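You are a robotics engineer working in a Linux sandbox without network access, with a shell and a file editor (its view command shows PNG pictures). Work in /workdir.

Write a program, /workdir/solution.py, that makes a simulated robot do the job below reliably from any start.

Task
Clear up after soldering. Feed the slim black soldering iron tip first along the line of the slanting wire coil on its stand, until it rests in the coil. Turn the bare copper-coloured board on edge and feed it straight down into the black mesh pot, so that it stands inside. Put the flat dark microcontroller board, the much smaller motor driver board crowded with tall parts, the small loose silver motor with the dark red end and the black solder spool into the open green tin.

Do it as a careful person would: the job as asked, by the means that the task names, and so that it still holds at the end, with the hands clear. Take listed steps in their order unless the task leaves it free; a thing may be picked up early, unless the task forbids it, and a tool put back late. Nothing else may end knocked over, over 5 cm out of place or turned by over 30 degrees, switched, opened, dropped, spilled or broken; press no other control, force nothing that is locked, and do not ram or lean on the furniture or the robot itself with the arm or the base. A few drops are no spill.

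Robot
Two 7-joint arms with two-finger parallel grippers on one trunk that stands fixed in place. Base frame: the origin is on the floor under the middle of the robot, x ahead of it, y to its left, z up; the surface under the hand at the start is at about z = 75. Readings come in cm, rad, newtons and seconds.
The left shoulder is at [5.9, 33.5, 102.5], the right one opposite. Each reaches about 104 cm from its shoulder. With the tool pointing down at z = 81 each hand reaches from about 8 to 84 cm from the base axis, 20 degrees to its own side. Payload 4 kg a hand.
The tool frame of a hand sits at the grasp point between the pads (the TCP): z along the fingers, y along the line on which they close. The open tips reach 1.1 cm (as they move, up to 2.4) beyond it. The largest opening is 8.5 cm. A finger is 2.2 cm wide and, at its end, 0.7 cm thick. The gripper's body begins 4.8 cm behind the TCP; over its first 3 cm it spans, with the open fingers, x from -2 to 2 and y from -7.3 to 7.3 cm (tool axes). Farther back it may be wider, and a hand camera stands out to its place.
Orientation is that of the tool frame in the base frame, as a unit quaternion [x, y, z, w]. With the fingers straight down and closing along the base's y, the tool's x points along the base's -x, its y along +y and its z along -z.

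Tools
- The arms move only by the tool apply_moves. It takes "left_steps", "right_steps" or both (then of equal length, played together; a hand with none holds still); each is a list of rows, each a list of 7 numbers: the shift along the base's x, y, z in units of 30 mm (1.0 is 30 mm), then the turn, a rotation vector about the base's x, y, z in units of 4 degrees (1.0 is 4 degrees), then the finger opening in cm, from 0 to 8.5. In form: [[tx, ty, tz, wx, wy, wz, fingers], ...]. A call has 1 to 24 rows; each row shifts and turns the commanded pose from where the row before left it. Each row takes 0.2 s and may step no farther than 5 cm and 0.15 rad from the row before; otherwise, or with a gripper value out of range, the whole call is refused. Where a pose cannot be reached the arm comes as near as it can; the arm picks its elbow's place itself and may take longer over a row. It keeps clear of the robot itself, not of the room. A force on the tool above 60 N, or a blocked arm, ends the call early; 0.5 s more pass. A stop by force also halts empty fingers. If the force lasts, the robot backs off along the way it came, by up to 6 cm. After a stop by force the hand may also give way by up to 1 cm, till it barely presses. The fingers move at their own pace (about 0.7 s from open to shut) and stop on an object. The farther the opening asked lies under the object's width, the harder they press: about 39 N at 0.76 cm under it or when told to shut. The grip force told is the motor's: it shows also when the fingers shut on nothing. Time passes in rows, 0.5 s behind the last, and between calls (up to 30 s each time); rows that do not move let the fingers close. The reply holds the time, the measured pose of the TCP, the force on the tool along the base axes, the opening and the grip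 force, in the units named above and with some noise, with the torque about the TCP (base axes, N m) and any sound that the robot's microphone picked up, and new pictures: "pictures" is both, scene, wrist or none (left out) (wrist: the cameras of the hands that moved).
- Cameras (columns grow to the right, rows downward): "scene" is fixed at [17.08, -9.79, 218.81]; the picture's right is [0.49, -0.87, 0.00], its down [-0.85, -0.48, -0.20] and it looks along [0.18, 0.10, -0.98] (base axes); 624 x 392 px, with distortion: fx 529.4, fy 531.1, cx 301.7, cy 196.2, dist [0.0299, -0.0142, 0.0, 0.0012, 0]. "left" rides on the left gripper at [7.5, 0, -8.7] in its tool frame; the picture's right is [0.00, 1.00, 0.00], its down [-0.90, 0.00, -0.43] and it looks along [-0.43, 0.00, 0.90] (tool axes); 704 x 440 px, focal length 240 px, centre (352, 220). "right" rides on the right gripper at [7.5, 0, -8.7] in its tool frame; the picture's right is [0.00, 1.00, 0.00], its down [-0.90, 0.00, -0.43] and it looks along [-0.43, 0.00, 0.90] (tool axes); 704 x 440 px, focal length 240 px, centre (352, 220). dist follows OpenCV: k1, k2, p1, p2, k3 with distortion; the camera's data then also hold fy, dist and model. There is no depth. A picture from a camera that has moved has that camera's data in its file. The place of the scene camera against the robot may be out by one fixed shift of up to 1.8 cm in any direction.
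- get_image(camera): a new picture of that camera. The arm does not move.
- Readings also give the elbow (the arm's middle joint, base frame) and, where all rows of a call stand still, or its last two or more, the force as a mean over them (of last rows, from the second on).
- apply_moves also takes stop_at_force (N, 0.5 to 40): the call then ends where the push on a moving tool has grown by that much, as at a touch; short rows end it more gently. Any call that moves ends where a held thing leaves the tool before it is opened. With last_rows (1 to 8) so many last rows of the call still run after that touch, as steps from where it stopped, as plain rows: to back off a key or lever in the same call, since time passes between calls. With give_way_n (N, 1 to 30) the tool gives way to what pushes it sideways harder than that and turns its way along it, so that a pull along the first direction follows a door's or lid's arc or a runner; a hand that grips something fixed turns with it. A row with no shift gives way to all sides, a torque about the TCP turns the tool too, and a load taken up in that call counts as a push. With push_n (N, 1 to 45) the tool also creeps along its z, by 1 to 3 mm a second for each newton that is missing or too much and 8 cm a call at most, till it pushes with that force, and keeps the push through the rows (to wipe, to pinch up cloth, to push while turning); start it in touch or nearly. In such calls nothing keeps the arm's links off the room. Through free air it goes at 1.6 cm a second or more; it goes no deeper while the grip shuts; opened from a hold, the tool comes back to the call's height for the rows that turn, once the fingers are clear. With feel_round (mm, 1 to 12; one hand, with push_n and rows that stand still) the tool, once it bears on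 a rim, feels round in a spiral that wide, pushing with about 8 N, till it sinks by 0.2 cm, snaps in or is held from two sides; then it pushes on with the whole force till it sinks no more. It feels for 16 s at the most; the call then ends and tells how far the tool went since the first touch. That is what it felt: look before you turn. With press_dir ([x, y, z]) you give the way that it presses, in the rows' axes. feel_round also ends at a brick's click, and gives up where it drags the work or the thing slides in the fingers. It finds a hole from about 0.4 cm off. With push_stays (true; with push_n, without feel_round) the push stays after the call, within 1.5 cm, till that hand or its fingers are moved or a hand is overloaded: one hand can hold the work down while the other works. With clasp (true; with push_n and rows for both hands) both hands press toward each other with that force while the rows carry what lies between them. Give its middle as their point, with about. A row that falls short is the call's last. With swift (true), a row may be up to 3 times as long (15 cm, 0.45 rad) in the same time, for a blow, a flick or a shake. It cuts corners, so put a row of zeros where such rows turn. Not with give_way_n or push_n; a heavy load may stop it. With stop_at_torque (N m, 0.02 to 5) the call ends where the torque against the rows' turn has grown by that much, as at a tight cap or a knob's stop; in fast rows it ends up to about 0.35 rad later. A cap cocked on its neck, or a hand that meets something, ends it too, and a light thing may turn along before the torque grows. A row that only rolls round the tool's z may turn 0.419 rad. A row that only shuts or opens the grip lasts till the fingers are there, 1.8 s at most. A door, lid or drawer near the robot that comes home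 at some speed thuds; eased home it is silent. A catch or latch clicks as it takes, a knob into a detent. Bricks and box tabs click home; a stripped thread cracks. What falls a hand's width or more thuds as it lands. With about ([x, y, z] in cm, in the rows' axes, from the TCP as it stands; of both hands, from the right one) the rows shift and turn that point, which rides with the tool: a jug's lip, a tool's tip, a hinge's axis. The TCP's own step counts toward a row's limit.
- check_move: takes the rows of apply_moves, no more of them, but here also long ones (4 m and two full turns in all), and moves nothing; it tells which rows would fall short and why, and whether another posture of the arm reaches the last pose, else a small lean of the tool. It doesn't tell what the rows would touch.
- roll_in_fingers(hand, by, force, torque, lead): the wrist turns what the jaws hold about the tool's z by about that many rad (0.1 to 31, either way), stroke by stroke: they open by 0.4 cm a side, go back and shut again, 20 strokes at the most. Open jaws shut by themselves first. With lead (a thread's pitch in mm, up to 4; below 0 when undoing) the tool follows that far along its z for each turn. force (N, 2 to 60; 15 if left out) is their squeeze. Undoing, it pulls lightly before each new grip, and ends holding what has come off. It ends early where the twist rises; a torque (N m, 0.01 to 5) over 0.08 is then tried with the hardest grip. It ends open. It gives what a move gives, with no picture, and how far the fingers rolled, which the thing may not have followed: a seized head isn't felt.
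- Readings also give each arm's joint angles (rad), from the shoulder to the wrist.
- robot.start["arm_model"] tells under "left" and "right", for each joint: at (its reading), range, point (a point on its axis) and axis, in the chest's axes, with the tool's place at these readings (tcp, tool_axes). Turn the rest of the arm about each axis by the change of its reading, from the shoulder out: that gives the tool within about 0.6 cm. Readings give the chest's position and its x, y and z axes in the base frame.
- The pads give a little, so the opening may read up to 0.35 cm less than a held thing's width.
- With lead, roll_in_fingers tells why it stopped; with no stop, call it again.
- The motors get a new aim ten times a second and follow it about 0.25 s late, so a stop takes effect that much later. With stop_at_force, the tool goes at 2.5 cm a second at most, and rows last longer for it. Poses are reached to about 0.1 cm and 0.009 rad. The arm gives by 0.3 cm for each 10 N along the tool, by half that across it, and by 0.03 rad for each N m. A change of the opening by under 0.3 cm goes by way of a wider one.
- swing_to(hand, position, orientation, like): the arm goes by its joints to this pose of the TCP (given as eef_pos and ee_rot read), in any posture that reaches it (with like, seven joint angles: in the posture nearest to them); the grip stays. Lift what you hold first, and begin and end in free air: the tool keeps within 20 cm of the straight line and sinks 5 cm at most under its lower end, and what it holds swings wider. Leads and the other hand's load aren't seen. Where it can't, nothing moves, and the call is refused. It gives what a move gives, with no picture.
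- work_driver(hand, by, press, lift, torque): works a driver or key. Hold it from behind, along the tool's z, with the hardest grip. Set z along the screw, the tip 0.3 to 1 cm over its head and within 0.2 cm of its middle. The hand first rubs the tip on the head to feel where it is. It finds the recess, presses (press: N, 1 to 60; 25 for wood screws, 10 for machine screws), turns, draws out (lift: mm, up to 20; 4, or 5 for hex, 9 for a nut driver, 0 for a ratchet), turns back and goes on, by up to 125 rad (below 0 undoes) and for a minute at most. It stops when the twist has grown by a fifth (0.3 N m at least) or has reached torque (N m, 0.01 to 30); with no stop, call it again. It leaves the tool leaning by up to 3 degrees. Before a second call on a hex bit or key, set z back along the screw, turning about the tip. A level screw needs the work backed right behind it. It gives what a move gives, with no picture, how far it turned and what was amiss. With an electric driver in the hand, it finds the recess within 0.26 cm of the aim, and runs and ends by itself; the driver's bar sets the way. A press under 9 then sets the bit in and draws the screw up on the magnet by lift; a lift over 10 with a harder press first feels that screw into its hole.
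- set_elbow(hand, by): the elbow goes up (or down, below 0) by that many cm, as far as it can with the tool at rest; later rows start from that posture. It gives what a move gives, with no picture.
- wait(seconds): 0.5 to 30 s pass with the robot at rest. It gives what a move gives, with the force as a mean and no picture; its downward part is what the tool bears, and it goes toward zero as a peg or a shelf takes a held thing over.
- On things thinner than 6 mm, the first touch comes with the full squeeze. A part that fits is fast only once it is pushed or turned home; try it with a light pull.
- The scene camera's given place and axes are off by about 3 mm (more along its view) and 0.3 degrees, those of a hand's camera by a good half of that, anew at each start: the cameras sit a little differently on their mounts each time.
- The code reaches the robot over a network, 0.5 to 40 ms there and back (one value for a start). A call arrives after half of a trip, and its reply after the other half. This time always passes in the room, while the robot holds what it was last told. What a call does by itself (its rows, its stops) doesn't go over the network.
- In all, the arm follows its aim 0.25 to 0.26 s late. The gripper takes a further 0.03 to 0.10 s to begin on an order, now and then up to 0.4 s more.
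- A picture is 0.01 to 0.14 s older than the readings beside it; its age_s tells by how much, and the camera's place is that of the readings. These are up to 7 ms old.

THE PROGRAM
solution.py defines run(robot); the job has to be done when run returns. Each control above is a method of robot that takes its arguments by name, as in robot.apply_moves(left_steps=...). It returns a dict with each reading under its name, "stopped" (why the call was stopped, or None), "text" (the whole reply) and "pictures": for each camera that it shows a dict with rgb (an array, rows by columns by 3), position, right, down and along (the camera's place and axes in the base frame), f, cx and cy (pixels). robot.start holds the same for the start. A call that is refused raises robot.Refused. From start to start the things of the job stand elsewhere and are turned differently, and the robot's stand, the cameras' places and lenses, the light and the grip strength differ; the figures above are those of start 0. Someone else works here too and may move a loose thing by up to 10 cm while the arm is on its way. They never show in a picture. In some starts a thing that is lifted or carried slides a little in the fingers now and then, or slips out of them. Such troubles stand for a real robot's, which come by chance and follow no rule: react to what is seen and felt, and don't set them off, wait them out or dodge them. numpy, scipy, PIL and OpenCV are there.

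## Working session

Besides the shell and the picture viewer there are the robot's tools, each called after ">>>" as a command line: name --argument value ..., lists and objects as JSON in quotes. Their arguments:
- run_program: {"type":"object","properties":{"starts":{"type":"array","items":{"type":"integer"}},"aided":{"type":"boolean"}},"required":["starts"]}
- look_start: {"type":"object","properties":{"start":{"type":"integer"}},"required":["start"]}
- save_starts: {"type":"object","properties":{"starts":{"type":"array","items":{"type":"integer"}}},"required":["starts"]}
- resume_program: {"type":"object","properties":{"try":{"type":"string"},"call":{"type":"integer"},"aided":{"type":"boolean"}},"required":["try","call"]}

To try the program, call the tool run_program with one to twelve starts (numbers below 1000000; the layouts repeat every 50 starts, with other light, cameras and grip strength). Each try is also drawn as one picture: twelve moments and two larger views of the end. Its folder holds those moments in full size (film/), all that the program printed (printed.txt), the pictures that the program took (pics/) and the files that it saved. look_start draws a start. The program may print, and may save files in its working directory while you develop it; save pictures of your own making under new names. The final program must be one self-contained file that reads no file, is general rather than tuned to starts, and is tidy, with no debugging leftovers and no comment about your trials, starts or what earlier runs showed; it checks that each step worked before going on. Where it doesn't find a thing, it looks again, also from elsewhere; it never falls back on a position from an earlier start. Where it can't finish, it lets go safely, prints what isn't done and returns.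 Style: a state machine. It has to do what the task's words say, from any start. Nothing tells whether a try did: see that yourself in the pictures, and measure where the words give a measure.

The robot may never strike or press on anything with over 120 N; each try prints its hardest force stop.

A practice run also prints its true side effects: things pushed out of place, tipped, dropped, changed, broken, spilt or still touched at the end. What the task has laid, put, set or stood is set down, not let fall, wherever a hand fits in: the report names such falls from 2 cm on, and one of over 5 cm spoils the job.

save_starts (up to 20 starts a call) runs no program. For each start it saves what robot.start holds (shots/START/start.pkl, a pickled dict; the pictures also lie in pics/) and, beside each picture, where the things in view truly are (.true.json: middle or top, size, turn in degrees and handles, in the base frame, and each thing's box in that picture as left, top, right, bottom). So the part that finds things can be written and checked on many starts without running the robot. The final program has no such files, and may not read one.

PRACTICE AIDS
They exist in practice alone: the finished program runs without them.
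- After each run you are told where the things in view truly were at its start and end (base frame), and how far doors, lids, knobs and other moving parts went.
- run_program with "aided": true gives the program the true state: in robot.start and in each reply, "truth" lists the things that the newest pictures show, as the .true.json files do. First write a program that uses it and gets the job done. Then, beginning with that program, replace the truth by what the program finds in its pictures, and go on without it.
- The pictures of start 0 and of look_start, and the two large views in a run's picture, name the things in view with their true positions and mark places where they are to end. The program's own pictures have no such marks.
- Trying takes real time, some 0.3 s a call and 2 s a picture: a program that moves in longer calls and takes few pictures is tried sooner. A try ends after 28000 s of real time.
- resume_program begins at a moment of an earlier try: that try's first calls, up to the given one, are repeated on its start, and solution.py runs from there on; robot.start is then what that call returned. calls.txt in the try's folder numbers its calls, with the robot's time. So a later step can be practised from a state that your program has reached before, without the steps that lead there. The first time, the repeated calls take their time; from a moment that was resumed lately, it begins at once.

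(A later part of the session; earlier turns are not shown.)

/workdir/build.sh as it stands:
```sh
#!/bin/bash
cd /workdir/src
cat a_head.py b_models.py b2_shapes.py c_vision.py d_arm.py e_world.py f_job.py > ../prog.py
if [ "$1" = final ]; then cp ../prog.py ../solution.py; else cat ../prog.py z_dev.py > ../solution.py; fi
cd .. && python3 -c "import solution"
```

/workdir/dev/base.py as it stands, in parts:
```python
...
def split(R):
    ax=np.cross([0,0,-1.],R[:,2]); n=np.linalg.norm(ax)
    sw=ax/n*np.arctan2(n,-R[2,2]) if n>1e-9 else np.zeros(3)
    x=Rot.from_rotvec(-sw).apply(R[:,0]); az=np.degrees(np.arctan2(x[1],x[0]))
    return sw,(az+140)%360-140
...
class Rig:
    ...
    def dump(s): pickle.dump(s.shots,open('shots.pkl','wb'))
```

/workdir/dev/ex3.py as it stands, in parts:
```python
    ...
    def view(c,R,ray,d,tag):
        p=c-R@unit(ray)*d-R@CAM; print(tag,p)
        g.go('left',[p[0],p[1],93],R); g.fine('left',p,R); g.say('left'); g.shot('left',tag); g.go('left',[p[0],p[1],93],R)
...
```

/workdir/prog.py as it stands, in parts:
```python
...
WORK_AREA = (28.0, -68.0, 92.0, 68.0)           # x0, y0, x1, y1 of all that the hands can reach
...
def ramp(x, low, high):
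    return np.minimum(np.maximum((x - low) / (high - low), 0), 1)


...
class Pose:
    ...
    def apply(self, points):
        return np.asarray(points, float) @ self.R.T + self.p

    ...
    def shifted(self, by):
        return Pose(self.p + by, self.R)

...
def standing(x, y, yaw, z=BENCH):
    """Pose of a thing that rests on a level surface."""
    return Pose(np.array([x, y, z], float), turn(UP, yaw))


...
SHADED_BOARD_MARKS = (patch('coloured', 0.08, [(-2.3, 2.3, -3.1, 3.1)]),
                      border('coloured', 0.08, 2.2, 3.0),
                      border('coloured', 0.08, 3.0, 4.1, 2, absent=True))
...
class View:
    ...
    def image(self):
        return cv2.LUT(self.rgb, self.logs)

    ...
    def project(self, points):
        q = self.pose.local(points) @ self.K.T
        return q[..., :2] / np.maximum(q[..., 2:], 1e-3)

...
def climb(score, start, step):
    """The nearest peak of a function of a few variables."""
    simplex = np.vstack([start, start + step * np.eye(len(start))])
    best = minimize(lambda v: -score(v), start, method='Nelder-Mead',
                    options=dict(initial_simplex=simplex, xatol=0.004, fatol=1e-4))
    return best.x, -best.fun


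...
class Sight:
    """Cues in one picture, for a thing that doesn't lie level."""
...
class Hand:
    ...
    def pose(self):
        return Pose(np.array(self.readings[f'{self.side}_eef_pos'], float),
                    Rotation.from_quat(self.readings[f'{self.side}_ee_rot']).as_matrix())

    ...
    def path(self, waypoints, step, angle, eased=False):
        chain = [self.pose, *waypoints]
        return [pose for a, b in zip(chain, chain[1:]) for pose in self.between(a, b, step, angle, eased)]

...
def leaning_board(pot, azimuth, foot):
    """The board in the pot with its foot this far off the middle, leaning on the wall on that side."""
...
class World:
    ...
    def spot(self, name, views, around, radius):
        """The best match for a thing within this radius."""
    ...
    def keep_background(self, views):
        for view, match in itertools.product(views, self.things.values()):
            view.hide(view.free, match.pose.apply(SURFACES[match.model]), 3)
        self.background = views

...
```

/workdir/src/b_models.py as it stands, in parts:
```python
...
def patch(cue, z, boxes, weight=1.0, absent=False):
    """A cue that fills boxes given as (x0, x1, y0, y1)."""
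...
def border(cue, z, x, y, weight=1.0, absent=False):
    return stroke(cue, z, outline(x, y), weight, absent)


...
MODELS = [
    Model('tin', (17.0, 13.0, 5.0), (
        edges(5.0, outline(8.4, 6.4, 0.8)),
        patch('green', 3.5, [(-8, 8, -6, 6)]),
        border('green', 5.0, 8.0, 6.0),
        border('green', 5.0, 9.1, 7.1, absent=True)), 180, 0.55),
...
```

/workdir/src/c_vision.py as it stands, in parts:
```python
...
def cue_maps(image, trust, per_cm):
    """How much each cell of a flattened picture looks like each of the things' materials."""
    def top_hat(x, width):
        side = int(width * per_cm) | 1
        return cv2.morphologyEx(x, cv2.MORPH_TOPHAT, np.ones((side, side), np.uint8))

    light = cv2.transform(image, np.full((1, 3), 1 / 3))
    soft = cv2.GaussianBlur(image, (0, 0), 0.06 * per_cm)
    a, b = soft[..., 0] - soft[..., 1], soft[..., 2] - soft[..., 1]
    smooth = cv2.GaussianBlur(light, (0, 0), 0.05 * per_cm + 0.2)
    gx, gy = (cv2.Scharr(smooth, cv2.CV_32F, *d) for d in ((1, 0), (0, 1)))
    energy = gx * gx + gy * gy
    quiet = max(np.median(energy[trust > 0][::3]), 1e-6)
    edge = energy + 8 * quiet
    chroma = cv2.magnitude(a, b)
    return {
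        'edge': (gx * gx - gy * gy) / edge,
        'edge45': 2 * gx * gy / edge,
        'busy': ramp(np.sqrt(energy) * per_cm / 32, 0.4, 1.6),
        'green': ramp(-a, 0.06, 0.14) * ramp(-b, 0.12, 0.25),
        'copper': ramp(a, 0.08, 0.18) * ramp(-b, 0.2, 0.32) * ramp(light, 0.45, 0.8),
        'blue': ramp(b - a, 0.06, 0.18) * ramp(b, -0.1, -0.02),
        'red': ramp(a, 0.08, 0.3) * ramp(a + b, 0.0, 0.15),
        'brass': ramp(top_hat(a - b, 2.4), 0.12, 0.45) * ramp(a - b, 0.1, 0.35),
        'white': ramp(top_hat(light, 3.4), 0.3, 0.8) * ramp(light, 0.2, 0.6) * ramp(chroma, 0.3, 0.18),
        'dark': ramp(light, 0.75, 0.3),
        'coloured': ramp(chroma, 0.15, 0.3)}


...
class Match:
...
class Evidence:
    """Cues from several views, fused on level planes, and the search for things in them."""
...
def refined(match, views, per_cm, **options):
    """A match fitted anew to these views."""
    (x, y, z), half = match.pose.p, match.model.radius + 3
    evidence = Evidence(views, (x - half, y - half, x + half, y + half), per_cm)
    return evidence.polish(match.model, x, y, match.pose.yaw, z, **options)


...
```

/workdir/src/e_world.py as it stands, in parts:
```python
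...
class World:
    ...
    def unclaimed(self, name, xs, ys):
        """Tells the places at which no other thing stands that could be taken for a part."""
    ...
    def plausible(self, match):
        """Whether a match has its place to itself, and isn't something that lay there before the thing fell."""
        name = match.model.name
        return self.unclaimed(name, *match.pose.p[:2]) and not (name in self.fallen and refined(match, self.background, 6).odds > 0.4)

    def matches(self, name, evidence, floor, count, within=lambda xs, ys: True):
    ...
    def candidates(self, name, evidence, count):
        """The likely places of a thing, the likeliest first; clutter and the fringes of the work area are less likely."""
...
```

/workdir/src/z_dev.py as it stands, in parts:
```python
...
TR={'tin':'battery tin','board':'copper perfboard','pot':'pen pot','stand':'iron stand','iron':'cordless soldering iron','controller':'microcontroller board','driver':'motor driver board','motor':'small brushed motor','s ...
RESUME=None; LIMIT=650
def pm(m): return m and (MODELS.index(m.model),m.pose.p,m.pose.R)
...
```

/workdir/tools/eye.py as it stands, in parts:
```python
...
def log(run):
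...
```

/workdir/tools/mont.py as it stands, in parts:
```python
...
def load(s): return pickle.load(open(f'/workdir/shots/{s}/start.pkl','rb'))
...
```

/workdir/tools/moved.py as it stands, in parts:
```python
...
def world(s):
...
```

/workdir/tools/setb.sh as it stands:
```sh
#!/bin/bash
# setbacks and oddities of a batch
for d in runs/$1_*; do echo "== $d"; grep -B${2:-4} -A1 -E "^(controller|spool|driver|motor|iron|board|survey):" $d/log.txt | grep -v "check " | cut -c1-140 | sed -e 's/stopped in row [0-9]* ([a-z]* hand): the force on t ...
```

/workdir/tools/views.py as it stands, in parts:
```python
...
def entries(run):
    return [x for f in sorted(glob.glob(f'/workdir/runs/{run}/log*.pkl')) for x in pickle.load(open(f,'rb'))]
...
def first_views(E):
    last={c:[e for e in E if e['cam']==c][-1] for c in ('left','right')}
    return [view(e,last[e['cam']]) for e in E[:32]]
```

View /workdir/v/pp.png

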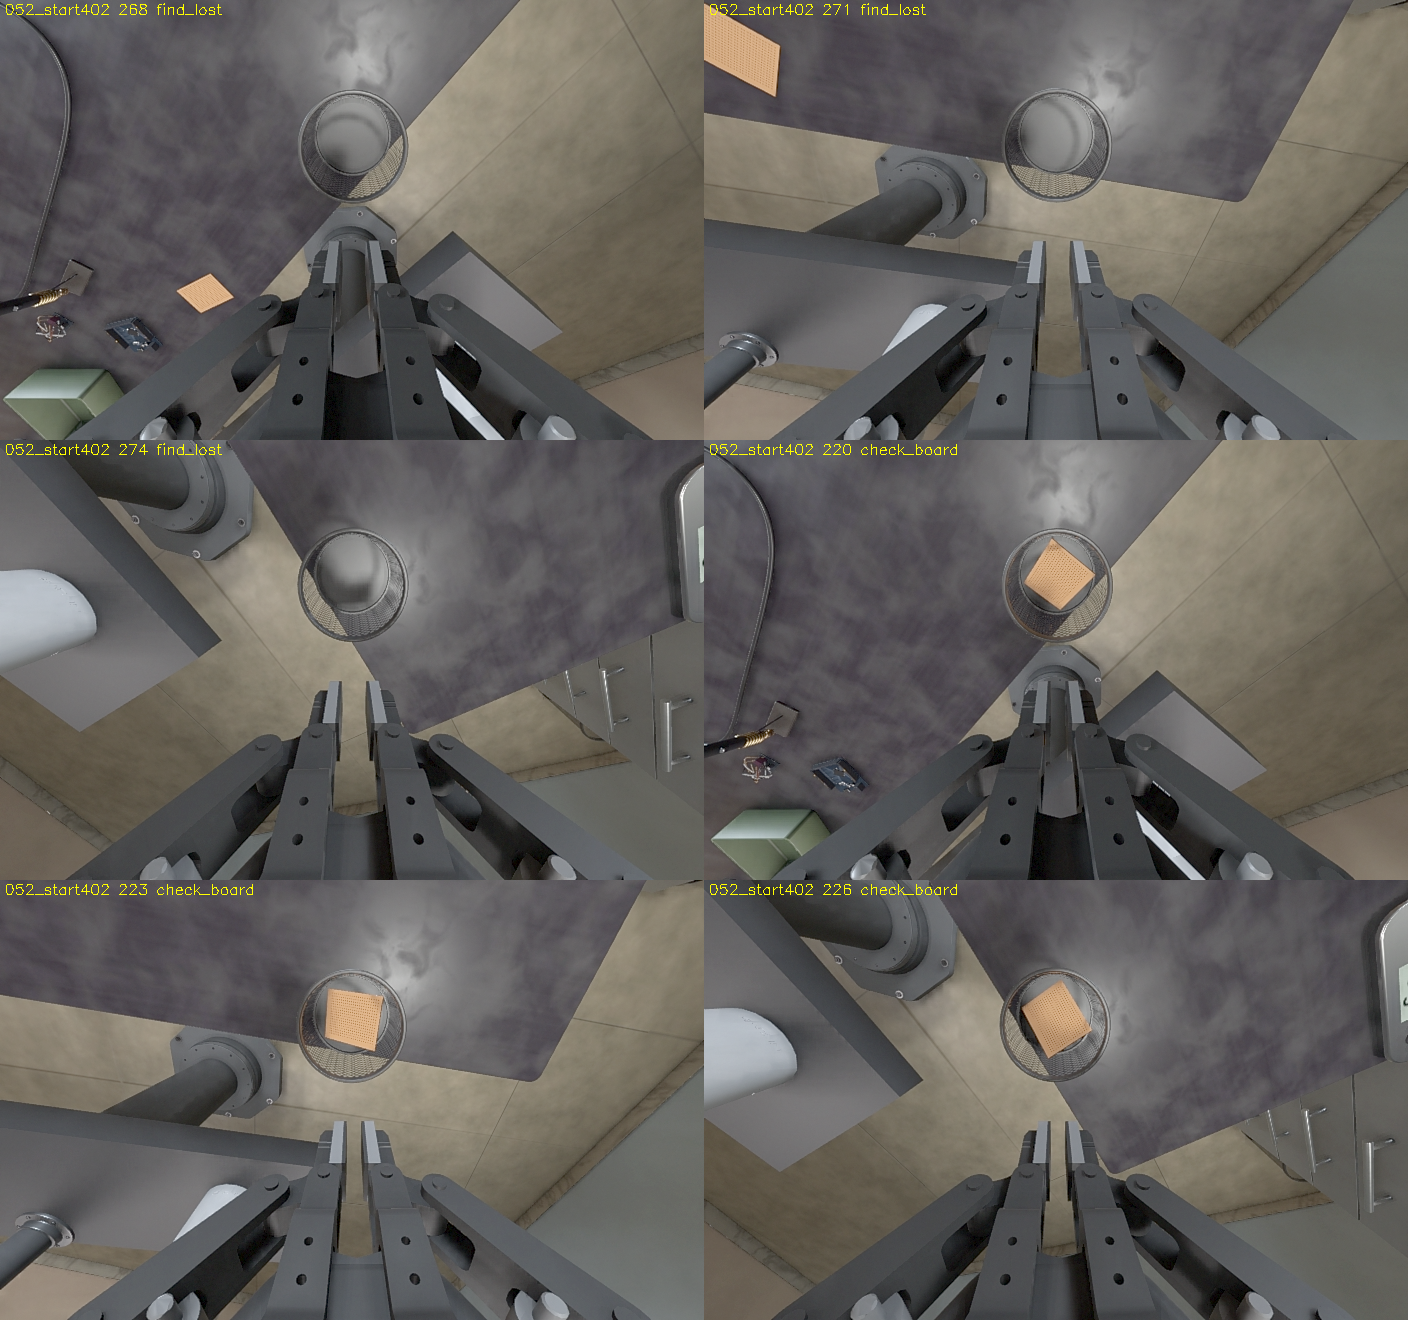

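```bash
cd /workdir; grep -n "'coloured'" src/*.py | cut -c1-140; cat > /tmp/b1.py <<'EOF'
import sys,glob,itertools,pickle; sys.path.insert(0,'/workdir')
from tools.views import *
out=[]
for run in sorted(glob.glob('runs/0[45]*_start*')+glob.glob('runs/03[5-9]*_start*')):
    if not glob.glob(run+'/log00.pkl'): continue
    E=entries(run[5:]); ns=[int(l.split(']')[0].split('[')[1]) for l in open(run+'/log.txt') if '] lean' in l]
    for n in ns:
        es=[e for e in E if e['n']<=n][-3:]
        if len(es)<3 or 'pot' not in es[-1]['things'] or 'copper perfboard' not in es[-1]['truth']: continue
        t=es[-1]['truth']; b=t['copper perfboard']; p=t['pen pot']
        out.append((run[5:],n,es,b,p))
pickle.dump(out,open('/tmp/leans.pkl','wb')); print(len(out))
EOF
python3 /tmp/b1.py; cat > /tmp/b2.py <<'EOF'
import sys,glob,itertools,pickle; sys.path.insert(0,'/workdir')
from tools.views import *
R=[]
for run,n,es,b,p in pickle.load(open('/tmp/leans.pkl','rb')):
    pot=S.standing(*p['centre'][:2],0); sights=[S.Sight(view(e),pot.p+4*S.UP) for e in es]
    def score(v): return np.mean([s.score(S.SHADED_BOARD_MARKS,S.leaning_board(pot,20*v[0],v[1])) for s in sights])
    best,top=S.climb(score,np.array(max(itertools.product(np.arange(0,18,0.75),np.arange(-2.7,2.7,0.6)),key=score)),0.2)
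    lean=np.degrees(np.arccos(S.leaning_board(pot,20*best[0],best[1]).R[2,1]))
    inside=np.hypot(*(np.array(b['centre'][:2])-p['centre'][:2]))<4
    R.append((bool(inside),round(top,2),round(lean),round(abs(90-b['tilt'])),run,n))
print([r for r in sorted(R) if not r[0]]); print([r[1:] for r in sorted(R) if r[0]][:12]); print(sorted([r[2:4] for r in R if r[0]],key=lambda r:-abs(r[0]-r[1]))[:8]); print(sorted(r[3] for r in R if r[0]))
EOF
python3 /tmp/b2.py | sed 's/np.float64//g' | cut -c1-1200
```

```text
src/b_models.py:113:        hoop('coloured', 9.8, (3.86,), 2, absent=True)), 0, 0.33, round=True),
src/b_models.py:132:        stroke('coloured', 0.65, [((-6.0, 0), (6.0, 0))], 2, absent=True)), 360, 0.4),
src/b_models.py:161:        patch('coloured', 2.05, [(-0.8, 0.8, -0.6, 1.1)], 1.5, absent=True),
src/b_models.py:175:        stroke('coloured', 22.6, [((3 * x, 0), (9 * x, 0)) for x in (1, -1)], absent=True),
src/b_models.py:196:        hoop('coloured', 2.3, (1.1, 1.5), 3, absent=True)), 0, 0.38, round=True, tumbled=True),
src/b_models.py:213:SHADED_BOARD_MARKS = (patch('coloured', 0.08, [(-2.3, 2.3, -3.1, 3.1)]),
src/b_models.py:214:                      border('coloured', 0.08, 2.2, 3.0),
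src/b_models.py:215:                      border('coloured', 0.08, 3.0, 4.1, 2, absent=True))
src/c_vision.py:106:CUES = ('edge', 'edge45', 'busy', 'green', 'copper', 'blue', 'red', 'brass', 'white', 'dark', 'coloured')
src/c_vision.py:135:        'coloured': ramp(chroma, 0.15, 0.3)}
136
[(False, (0.02), 0, 90, '038_start81', 179), (False, (0.02), 0, 90, '052_start424', 296), (False, (0.02), 56, 90, '051_start354', 201), (False, (0.02), 56, 90, '052_start411', 259), (False, (0.02), 56, 90, '052_start429', 271), (False, (0.02), 56, 90, '052_start437', 265), (False, (0.03), 2, 90, '052_start425', 306), (False, (0.38), 0, 90, '052_start402', 274), (False, (0.38), 0, 90, '052_start402', 283)]
[((0.27), 23, 0, '052_start430', 175), ((0.7), 15, 9, '045_start211', 222), ((0.72), 16, 9, '052_start437', 400), ((0.73), 17, 10, '038_start76', 191), ((0.74), 16, 10, '042_start126', 286), ((0.75), 13, 9, '038_start86', 221), ((0.75), 15, 10, '045_start222', 187), ((0.76), 15, 10, '043_start133', 439), ((0.76), 16, 10, '049_start270', 218), ((0.77), 15, 10, '038_start88', 190), ((0.77), 16, 11, '044_start129', 219), ((0.77), 17, 11, '039_start104', 199)]
[(23, 0), (19, 11), (18, 10), (18, 11), (17, 10), (16, 9), (21, 15), (17, 11)]
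[0, 9, 9, 9, 10, 10, 10, 10, 10, 10, 10, 10, 10, 10, 10, 10, 11, 11, 11, 11, 11, 11, 11, 11, 11, 11, 11, 12, 12, 12, 12, 12, 12, 12, 12, 12, 12, 12, 12, 12, 12, 12, 12, 13, 13, 13, 13, 13, 13, 13, 13, 13, 13, 13, 13, 13, 13, 13, 13, 13, 13, 13, 13, 13, 13, 13, 13, 13, 13, 14, 14, 14, 14, 14, 14, 14, 14, 14, 14, 14, 14, 14, 14, 14, 14, 14, 15, 15, 15, 15, 15, 15, 15, 15, 15, 15, 15, 17, 17, 17, 17, 17, 19, 20, 20, 20, 20, 50, 50, 52, 53, 53, 53, 53, 53, 53, 53, 53, 53, 53, 53, 53, 53, 53, 53, 53, 53]
```

```bash
cd /workdir; grep -n "def values" -B32 -A16 src/c_vision.py | sed -n 1,52p | cut -c1-160; cat > /tmp/s1.py <<'EOF'
import sys; sys.path.insert(0,'/workdir')
from tools.views import *
for run in ('052_start424','052_start402','052_start433'):
    E=entries(run); j=job(run,110); w=j.world; w.keep_background(first_views(E))
    for name in S.STEPS:
        m=w.things[name]; row=[]
        for d in (0,0.6,1.5,3,5):
            rs=[S.refined(S.Match(mod,m.pose.shifted([0,-d,0]),1),w.background,6) for mod in S.MODELS if mod.name==name]
            r=max(rs,key=lambda r:r.odds); row.append('%.2f/%.2f'%(r.odds,r.seen))
        print(run,name,*row)
EOF
python3 /tmp/s1.py | cut -c1-150
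```

```text
186-        z = round(z, 2)
187-        self.planes[z] = self.planes.pop(z, None) or self.fuse(z)
188-        if len(self.planes) > 6:
189-            del self.planes[next(iter(self.planes))]
190-        return self.planes[z]
191-
192-    def fuse(self, z):
193-        total = np.full(self.grid.shape, 0.03, np.float32)
194-        sums = {cue: np.zeros_like(total) for cue in CUES}
195-        for view in self.views:
196-            part, cells = self.grid.crop(view.footprint(z))
197-            if min(part.shape) < 8:
198-                continue
199-            image, trust = view.flatten(z, part)
200-            if not trust.any():
201-                continue
202-            total[cells] += trust
203-            for cue, value in cue_maps(image, trust, self.grid.per_cm).items():
204-                sums[cue][cells] += value * trust
205-        return {cue: value / total for cue, value in sums.items()} | {'seen': 1 - 0.03 / total}
206-
207-    @staticmethod
208-    def terms(mark, yaw):
209-        """A mark turned by yaw: its points and, for each cue map, the points' weights."""
210-        c, s = heading(yaw)[:2]
211-        points = mark.points @ [[c, s], [-s, c]]
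212-        share = np.full(len(points), 1 / len(points))
213-        if mark.normals is None:
214-            return points, {mark.cue: share}
215-        double = 2 * (mark.normals + np.radians(yaw))
216-        return points, {'edge': share * np.cos(double), 'edge45': share * np.sin(double)}
217-
218:    def values(self, model, x, y, yaw, floor):
219-        """For each mark: its cue's mean where it is in view, and how much of it is."""
220-        values, shares = [], []
221-        for mark in model.marks:
222-            points, weights = self.terms(mark, yaw)
223-            plane, points = self.plane(floor + mark.z), points + (x, y)
224-            shares.append(self.grid.sample(plane['seen'], points).mean())
225-            values.append(sum(self.grid.sample(plane[c], points) @ w for c, w in weights.items()) / max(shares[-1], 0.2))
226-        return values, shares
227-
228-    def polish(self, model, x, y, yaw, floor, thorough=False, stiffness=0.01):
229-        """The best match near this pose; a thorough search also tries the poses round it and the thing turned about."""
230-        lever = np.radians(model.radius)
231-        start = np.array([x, y, yaw * lever])
232-
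233-        def score(v):
234-            values = self.values(model, v[0], v[1], v[2] / lever, floor)[0]
--
262-                for cue, weight in weights.items():
263-                    for (i, j), w in zip(cells, weight[chosen] * len(points) / len(chosen)):
052_start424 iron 0.05/0.18 0.15/0.47 0.17/0.47 0.12/1.00 0.17/1.00
052_start424 board 0.09/0.19 0.09/0.17 0.05/0.55 0.03/0.61 0.03/0.78
052_start424 controller 0.17/0.12 0.14/0.30 0.15/0.33 0.15/0.69 0.14/0.90
052_start424 driver 0.07/0.33 0.08/0.21 0.08/0.37 0.08/0.32 0.06/0.89
052_start424 motor 0.09/0.17 0.14/0.51 0.13/0.28 0.14/0.18 0.07/0.92
052_start424 spool 0.05/0.00 0.24/0.18 0.48/0.21 0.42/0.34 0.33/0.90
052_start402 iron 0.05/0.21 0.13/0.41 0.13/0.58 0.11/1.00 0.13/1.00
052_start402 board 0.03/0.06 0.08/0.18 0.05/0.40 0.03/0.60 0.03/0.77
052_start402 controller 0.12/0.29 0.13/0.12 0.12/0.22 0.13/0.23 0.06/0.61
052_start402 driver 0.11/0.37 0.11/0.23 0.13/0.24 0.11/0.37 0.05/1.00
052_start402 motor 0.10/0.19 0.10/0.21 0.08/0.42 0.08/0.77 0.06/0.99
052_start402 spool 0.05/0.00 0.35/0.36 0.30/0.33 0.35/0.32 0.15/1.00
052_start433 iron 0.18/0.66 0.17/0.40 0.16/0.64 0.11/1.00 0.13/1.00
052_start433 board 0.03/0.04 0.08/0.18 0.03/0.33 0.05/0.52 0.03/0.71
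052_start433 controller 0.17/0.20 0.11/0.11 0.12/0.12 0.06/0.59 0.07/0.76
052_start433 driver 0.07/0.17 0.07/0.16 0.07/0.17 0.06/0.42 0.05/0.85
052_start433 motor 0.28/0.22 0.37/0.33 0.38/0.33 0.37/0.33 0.14/1.00
052_start433 spool 0.05/0.00 0.33/0.20 0.52/0.43 0.36/0.43 0.15/1.00
```

```bash
cd /workdir; for cue in copper red; do sed "s/^R=\[\]/R=[]; import dataclasses; S.SHADED_BOARD_MARKS=[dataclasses.replace(m,cue='$cue') for m in S.SHADED_BOARD_MARKS]/" /tmp/b2.py > /tmp/b2_$cue.py; (python3 /tmp/b2_$cue.py | sed 's/np.float64//g' | cut -c1-600 | head -3 > /tmp/o_$cue.txt) & done; wait; cat /tmp/o_copper.txt /tmp/o_red.txt
```

```text
[(False, (0.02), 56, 90, '038_start81', 179), (False, (0.02), 56, 90, '051_start354', 201), (False, (0.02), 56, 90, '052_start402', 274), (False, (0.02), 56, 90, '052_start402', 283), (False, (0.02), 56, 90, '052_start411', 259), (False, (0.02), 56, 90, '052_start424', 296), (False, (0.02), 56, 90, '052_start425', 306), (False, (0.02), 56, 90, '052_start429', 271), (False, (0.02), 56, 90, '052_start437', 265)]
[((0.02), 1, 53, '052_start411', 214), ((0.02), 20, 53, '052_start429', 220), ((0.02), 46, 53, '052_start437', 218), ((0.03), 0, 20, '052_start421', 289), ((0.03), 1, 53, '049_start251', 184), ((0.03), 4, 53, '050_start358', 151), ((0.04), 1, 9, '052_start437', 400), ((0.04), 1, 17, '042_start124', 220), ((0.04), 2, 53, '049_start251', 193), ((0.04), 3, 50, '050_start364', 183), ((0.04), 11, 52, '050_start351', 191), ((0.05), 2, 50, '050_start354', 151)]
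[(1, 53), (1, 53), (1, 53), (2, 53), (2, 53), (2, 53), (3, 53), (4, 53)]
[(False, (0.02), 0, 90, '038_start81', 179), (False, (0.02), 0, 90, '052_start402', 274), (False, (0.02), 0, 90, '052_start425', 306), (False, (0.02), 6, 90, '051_start354', 201), (False, (0.02), 9, 90, '052_start424', 296), (False, (0.02), 56, 90, '052_start402', 283), (False, (0.02), 56, 90, '052_start411', 259), (False, (0.02), 56, 90, '052_start429', 271), (False, (0.02), 56, 90, '052_start437', 265)]
[((0.02), 0, 10, '042_start126', 286), ((0.02), 0, 10, '044_start130', 190), ((0.02), 0, 10, '044_start154', 270), ((0.02), 0, 10, '049_start270', 218), ((0.02), 0, 11, '036_start66', 190), ((0.02), 0, 11, '039_start104', 199), ((0.02), 0, 11, '043_start127', 251), ((0.02), 0, 11, '043_start131', 259), ((0.02), 0, 11, '043_start134', 226), ((0.02), 0, 12, '036_start56', 218), ((0.02), 0, 12, '040_start120', 212), ((0.02), 0, 12, '043_start128', 191)]
[(0, 53), (0, 53), (0, 53), (0, 53), (0, 53), (0, 53), (0, 53), (0, 53)]
```

```bash
cd /workdir; tools/setb.sh 052 3 | grep -v "recover\|spot r2.5 v3\|lean True True" | cut -c1-150 | head -110
```

```text
== runs/052_start402
   TRUTH cordless soldering iron [38.8, -8.8, 75.6] -> [41.0, -13.9, 75.6] -97.0 90
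   [122] fingers left -0.10 w0.0 g17.7 F[0.0, 0.1, 0.2] p[37.38 -8.78 77.64] z[ 0.17  0.   -0.98] az1
   [123] fingers left 2.80 w2.78 g0.0 F[-0.2, 0.6, 0.0] p[37.38 -8.78 77.64] z[ 0.17  0.   -0.98] az1
iron: the fingers missed the iron
--
[217] check_board board/board t=285.7 cpu=31
board: the board has slid down in the pot
== runs/052_start409
 [218] lean True False;
== runs/052_start411
[205] check_board board/board t=270.9 cpu=29
board: the board has slid down in the pot
--
   [375] HELD driver off [1.78 1.32 7.9 ] 0 w 0.0 z 82.2
   [375] 526.8 left stopped in row 21 (left hand): the held thing left the tool; p[63.97, 23.38, 84.93] F[1.3, 1.5, 0.9] w0.0
   [376] HELD driver off [1.83 0.97 7.94] 0 w 0.0 z 82.2
driver: the driver left the fingers
== runs/052_start421
   TRUTH cordless soldering iron [50.2, -9.9, 75.6] -> [54.0, -12.8, 75.6] -93.0 90
   [122] spot r2.5 v2 iron#4 0.17 seen 0.98 [ 48.46 -11.84  75.  ] -16 err [-5.54  0.96] -13.0
   [122] spot r14 v2 iron#4 0.57 seen 0.98 [ 53.98 -12.68  75.  ] -4 err [-0.02  0.12] -0.6
iron: no clear way for the left hand
--
   TRUTH cordless soldering iron [54.0, -12.8, 75.6] -> [54.0, -13.2, 75.6] -93.0 90
   [138] fingers left -0.10 w0.01 g25.0 F[-0.5, -0.4, 0.5] p[ 52.43 -11.32  78.25] z[ 0.16 -0.51 -0.85] az-5
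   [139] fingers left 2.80 w2.8 g0.1 F[0.8, 0.8, 0.1] p[ 52.43 -11.32  78.25] z[ 0.16 -0.51 -0.85] az-5
iron: the fingers missed the iron
--
[222] hand_over board/board t=274.8 cpu=32
   [224] HELD board off [-4.85  0.25  4.61] -40.0 w 0.01 z 81.5
   [224] 280.5 left stopped in row 19 (left hand): the held thing left the tool; p[56.14, -8.84, 83.64] F[-0.1, 0.0, 0.0] w0.01
board: the board left the fingers
 [289] lean True False;
== runs/052_start424
   [156] HELD board off [-0.13  0.    0.08] -0.3 w 4.94 z 78.7
   [158] HELD board off [8.41 4.93 6.7 ] -0.2 w 0.01 z 84.2
   [158] 214.4 right stopped in row 14 (right hand): the held thing left the tool p[53.34, -8.78, 86.56] F[0.1, 0.1, -1.9] w0.01
board: the board left the fingers
--
[239] check_board board/board t=322.1 cpu=35
board: the board has slid down in the pot
--
   [458] fingers left 3.10 w4.28 g30.4 F[0.7, -0.8, -0.2] p[43.76 47.77 77.43] z[-0.  0. -1.] az2
   [459] HELD spool off [-0.61  0.7   4.11] -0.1 w 0.0 z 79.1
   [459] 644.9 left stopped in row 6 (left hand): the held thing left the tool;  p[43.68, 47.81, 81.54] F[0.7, 0.1, -0.1] w0.0
spool: the spool left the fingers
[461] find_lost spool/spool t=648.0 cpu=46
   [544] spot r3 v2 spool#8 0.40 seen 0.99 [55.04 18.77 75.4 ] 1 err [ 12.04 -28.33] -0.4
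spool: the spool is not to be found
   [621] spot r3 v2 spool#8 0.41 seen 0.99 [55.02 18.79 75.4 ] 0 err [ 12.02 -28.31] 0.1
spool: the spool is not to be found
== runs/052_start425
   [173] 217.3 right stopped in row 3 (right hand): the held thing left the tool; p[40.76, -34.57, 77.66] F[0.7, 0.3, 2.5] w3.73
   [173] fingers right 3.70 w3.73 g0.0 F[0.7, 0.3, 2.5] p[ 40.76 -34.57  77.66] z[-0.28 -0.2  -0.94] az35
   [174] fingers right 5.70 w5.71 g0.0 F[-0.2, -0.5, 0.3] p[ 40.76 -34.57  77.53] z[-0.28 -0.2  -0.94] az35
board: the fingers missed the board
board: no grasp has room
--
[247] check_board board/board t=315.9 cpu=33
board: the board has slid down in the pot
== runs/052_start429
[211] check_board board/board t=284.9 cpu=27
board: the board has slid down in the pot
== runs/052_start430
 [175] lean True False;
== runs/052_start433
   [186] 242.7 left STOP p[52.06, -30.4, 77.2] F[-0.5, 0.0, 1.7] w5.75
   [188] fingers left 3.70 w3.65 g1.5 F[-1.0, 0.1, 6.3] p[ 52.07 -30.47  77.53] z[ 0.   -0.35 -0.94] az-90
   [189] fingers left 5.70 w5.67 g0.1 F[0.0, -0.2, -0.1] p[ 52.08 -30.45  77.55] z[ 0.   -0.35 -0.94] az-90
board: the fingers missed the board
[190] take_board board/board t=249.5 cpu=28
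   [193] spot r2.5 v1 board#1 0.98 seen 0.97 [ 54.91 -34.98  75.  ] 0 err [0.01 0.02] 0.0
   [200] spot r2.5 v2 board#1 0.98 seen 0.99 [ 54.91 -35.    75.  ] 0 err [ 0.01 -0.  ] 0.0
board: no clear way for the left hand
board: no grasp has room
 [293] lean True False;
== runs/052_start437
[209] check_board board/board t=265.4 cpu=29
board: the board has slid down in the pot
--
[295] hand_over board/board t=384.4 cpu=33
   [299] HELD board off [-3.83 -2.98  6.31] -39.6 w 0.01 z 81.5
   [299] 388.6 right stopped in row 2 (left hand): the held thing left the tool;  p[40.05, -41.97, 105.89] F[0.0, -0.9, -1.1] w2.01
board: the right arm fell short
   [301] HELD board off [-0.07 -4.99  4.29] -0.1 w 0.01 z 79.0
board: the board left the fingers
```

```bash
cd /workdir; cat > /tmp/b3.py <<'EOF'
import sys,glob,itertools,pickle; sys.path.insert(0,'/workdir')
from tools.views import *
R=[]
for run,n,es,b,p in pickle.load(open('/tmp/leans.pkl','rb')):
    pot=S.standing(*p['centre'][:2],0); sights=[S.Sight(view(e),pot.p+4*S.UP) for e in es]
    def score(v): return np.mean([s.score(S.SHADED_BOARD_MARKS,S.leaning_board(pot,20*v[0],v[1])) for s in sights])
    best=np.array(max(itertools.product(np.arange(0,18,0.75),np.arange(-2.7,2.7,0.6)),key=score))
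    if score(best)<0.1: continue
    P=S.leaning_board(pot,20*best[0],best[1]); pts=P.apply(np.column_stack([S.SHADED_BOARD_MARKS[0].points*0.7,np.zeros(len(S.SHADED_BOARD_MARKS[0].points))]))
    c=np.vstack([s.view.image[tuple(np.round(s.view.project(pts)).astype(int).T[::-1])] for s in sights])
    inside=np.hypot(*(np.array(b['centre'][:2])-p['centre'][:2]))<4
    R.append((inside,np.median(c[:,0]-c[:,1]),np.median(c[:,2]-c[:,1]),np.median(c)))
R=np.array(R); print(R[R[:,0]==0].round(2)); print(np.percentile(R[R[:,0]==1],[0,5,50,95,100],axis=0).round(2))
EOF
python3 /tmp/b3.py
```

```text
[[ 0.   -0.06 -0.08  0.38]
 [ 0.   -0.06 -0.08  0.38]]
[[ 1.   -0.05 -0.63 -0.33]
 [ 1.    0.28 -0.6   0.17]
 [ 1.    0.32 -0.47  0.76]
 [ 1.    0.42 -0.42  0.98]
 [ 1.    0.47 -0.07  1.13]]
```

```bash
cd /workdir; cat > /tmp/e7.py <<'EOF'
from tools.ed import *
sub('c_vision.py',"""'green', 'copper', 'blue',""","""'green', 'tan', 'copper', 'blue',""")
sub('c_vision.py',"""    chroma = cv2.magnitude(a, b)
""","""    chroma = cv2.magnitude(a, b)
    tan = ramp(a, 0.08, 0.18) * ramp(-b, 0.2, 0.32)
""")
sub('c_vision.py',"""        'copper': ramp(a, 0.08, 0.18) * ramp(-b, 0.2, 0.32) * ramp(light, 0.45, 0.8),""","""        'tan': tan,
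        'copper': tan * ramp(light, 0.45, 0.8),""")
sub('b_models.py',"""SHADED_BOARD_MARKS = (patch('coloured', 0.08, [(-2.3, 2.3, -3.1, 3.1)]),
                      border('coloured', 0.08, 2.2, 3.0),
                      border('coloured', 0.08""","""SHADED_BOARD_MARKS = (patch('tan', 0.08, [(-2.3, 2.3, -3.1, 3.1)]),
                      border('tan', 0.08, 2.2, 3.0),
                      border('tan', 0.08""")
sub('e_world.py',"""        name = match.model.name
        return self.unclaimed(name, *match.pose.p[:2]) and not (name in self.fallen and refined(match, self.background, 6).odds > 0.4)
""","""        if match.model.name in self.fallen:
            before = refined(match, self.background, 6)
            if before.seen > 0.6 and before.score > 0.6 * match.score:
                return False
        return self.unclaimed(match.model.name, *match.pose.p[:2])
""")
EOF
python3 -c "exec(open('/tmp/e7.py').read())"; sed -i 's/LIMIT=650/LIMIT=900/; s/LIMIT=750/LIMIT=900/' dev/z_dev_plain.py; cp dev/z_dev_plain.py src/z_dev.py; ./build.sh; (python3 /tmp/b2.py | sed 's/np.float64//g' | cut -c1-500 | head -3) & cat > /tmp/s2.py <<'EOF'
import sys,re; sys.path.insert(0,'/workdir')
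from tools.views import *
def show(m): return '#%d %.2f %s'%(S.MODELS.index(m.model),m.odds,m.pose.p[:2].round(1))
run='052_start424'
E=entries(run); j=job(run,110); j.world.keep_background(first_views(E)); bg=j.world.background
j=job(run,461); w=j.world; w.background=bg; w.fallen.add('spool')
es=[e for e in E if 461<e['n']<=544]; print(len(es))
around=np.array([43,47.7]); area=(*np.maximum(around-25,S.WORK_AREA[:2]),*np.minimum(around+25,S.WORK_AREA[2:]))
print([show(m) for m in w.candidates('spool',S.Evidence([view(e) for e in es[:3]],area,6),4)])
ev=S.Evidence([view(e) for e in es[3:35]],S.WORK_AREA,6)
for name in ('spool','motor','driver','controller','board'):
    w.fallen.add(name); print(name,[show(m) for m in w.candidates(name,ev,4)])
EOF
python3 /tmp/s2.py | cut -c1-200; wait
```

```text
37
['#8 1.63 [43.  46.9]', '#13 1.26 [43.1 46.8]']
spool ['#8 1.44 [43.  46.9]', '#13 0.81 [43.1 46.8]', '#8 0.51 [54.8 18.7]']
motor ['#7 0.94 [58.5 19.5]', '#12 0.67 [58.4 19.2]']
driver ['#6 0.84 [61.4 26.4]', '#11 0.80 [61.4 26.3]']
controller ['#5 1.35 [65.8 21.3]', '#10 0.87 [65.7 21.4]']
board []
[(False, (0.02), 56, 90, '038_start81', 179), (False, (0.02), 56, 90, '051_start354', 201), (False, (0.02), 56, 90, '052_start402', 274), (False, (0.02), 56, 90, '052_start402', 283), (False, (0.02), 56, 90, '052_start411', 259), (False, (0.02), 56, 90, '052_start424', 296), (False, (0.02), 56, 90, '052_start425', 306), (False, (0.02), 56, 90, '052_start429', 271), (False, (0.02), 56, 90, '052_start437', 265)]
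[((0.22), 22, 0, '052_start430', 175), ((0.67), 15, 9, '045_start211', 222), ((0.68), 15, 9, '052_start437', 400), ((0.69), 16, 10, '038_start76', 191), ((0.7), 16, 10, '042_start126', 286), ((0.71), 12, 9, '038_start86', 221), ((0.73), 15, 10, '049_start270', 218), ((0.74), 14, 10, '045_start222', 187), ((0.74), 15, 10, '038_start88', 190), ((0.74), 15, 10, '043_start133', 439), ((0.74), 15, 10, '044_start154', 270), ((0.74), 15, 12, '039_start107', 227)]
[(22, 0), (18, 11), (17, 10), (17, 11), (16, 10), (16, 10), (15, 9), (16, 10)]
```

```bash
cd /workdir; python3 -c "
from tools.ed import *
sub('f_job.py','''        self.board_slid = top > 0.2 and lean > 35
        return top > 0.2''','''        self.board_slid = top > 0.4 and lean > 35
        return top > 0.12''')"; ./build.sh; cat > /tmp/s3.py <<'EOF'
import sys,re,os; sys.path.insert(0,'/workdir')
from tools.views import *
runs=[r for r in sorted(glob.glob('runs/04[2-59]_start*')+glob.glob('runs/05*_start*')+glob.glob('runs/03[6-9]*')+glob.glob('runs/040*')) if os.path.exists(r+'/log00.pkl') and 'find_lost' in open(r+'/log.txt').read() and '[0] survey' in open(r+'/log.txt').read()]
for r in runs[int(sys.argv[1])::2]:
    run=r[5:]; sn=pickle.load(open(r+'/snaps.pkl','rb')); ks=sorted(sn)
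    E=entries(run); j=job(run,ks[1]); j.world.keep_background(first_views(E)); bg=j.world.background
    for k,k2 in zip(ks,ks[1:]+[9999]):
        if sn[k][0]!='find_lost': continue
        j=job(run,k); w=j.world; w.background=bg; name=j.lost.model.name; w.fallen.add(name)
        es=[e for e in E if k<e['n']<=k2]; high=[e for e in es if e['pic']['position'][2]>114]
        if len(high)<3: continue
        t=np.array(es[-1]['truth'][S.TR[name]]['centre']); around=j.lost.pose.p[:2]
        area=(*np.maximum(around-25,S.WORK_AREA[:2]),*np.minimum(around+25,S.WORK_AREA[2:]))
        c=w.candidates(name,S.Evidence([view(e) for e in high[:3]],area,6),4)
        rank=[i for i,m in enumerate(c) if np.hypot(*(m.pose.p-t)[:2])<2.5]
        m=w.spot(name,[view(e) for e in es[-2:]],t,3) if es[-1]['pic']['position'][2]<114 else None
        ok=rank and rank[0]==0 and m and m.sure
        print('ok' if ok else 'BAD',run,k,name,t,rank,m and round(m.odds,2),flush=True)
EOF
(timeout 400 python3 /tmp/s3.py 0 > /tmp/o0.txt 2>&1 &  timeout 400 python3 /tmp/s3.py 1 > /tmp/o1.txt 2>&1; wait); cat /tmp/o0.txt /tmp/o1.txt | grep -c ^ok; cat /tmp/o0.txt /tmp/o1.txt | grep -v ^ok | cut -c1-150 | head -20
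```

```text
61
BAD 040_start112 323 driver [ 39.6  41.7 104.1] [] None
BAD 044_start129 359 motor [78.9 80.8  1.1] [] None
BAD 052_start424 461 spool [43.  47.1 76.7] [0, 1] None
BAD 039_start105 153 board [ 32.8 -17.4   0.1] [] None
BAD 045_start211 270 driver [54.6 26.5 77.1] [0, 1, 2, 3] None
```

```bash
cd /workdir; ls; cat build.sh; wc -l src/*; ls runs | tail -15
```

```text
build.sh
dev
pics
prog.py
runs
shots
solution.py
src
start0
tools
v
#!/bin/bash
cd /workdir/src
cat a_head.py b_models.py b2_shapes.py c_vision.py d_arm.py e_world.py f_job.py > ../prog.py
if [ "$1" = final ]; then cp ../prog.py ../solution.py; else cat ../prog.py z_dev.py > ../solution.py; fi
cd .. && python3 -c "import solution"
   122 src/a_head.py
   207 src/b2_shapes.py
   215 src/b_models.py
   412 src/c_vision.py
   197 src/d_arm.py
   430 src/e_world.py
   752 src/f_job.py
   104 src/z_dev.py
  2439 total
050_start360
050_start362
050_start364
050_start365
051_start354
052_start402
052_start409
052_start411
052_start421
052_start424
052_start425
052_start429
052_start430
052_start433
052_start437
```

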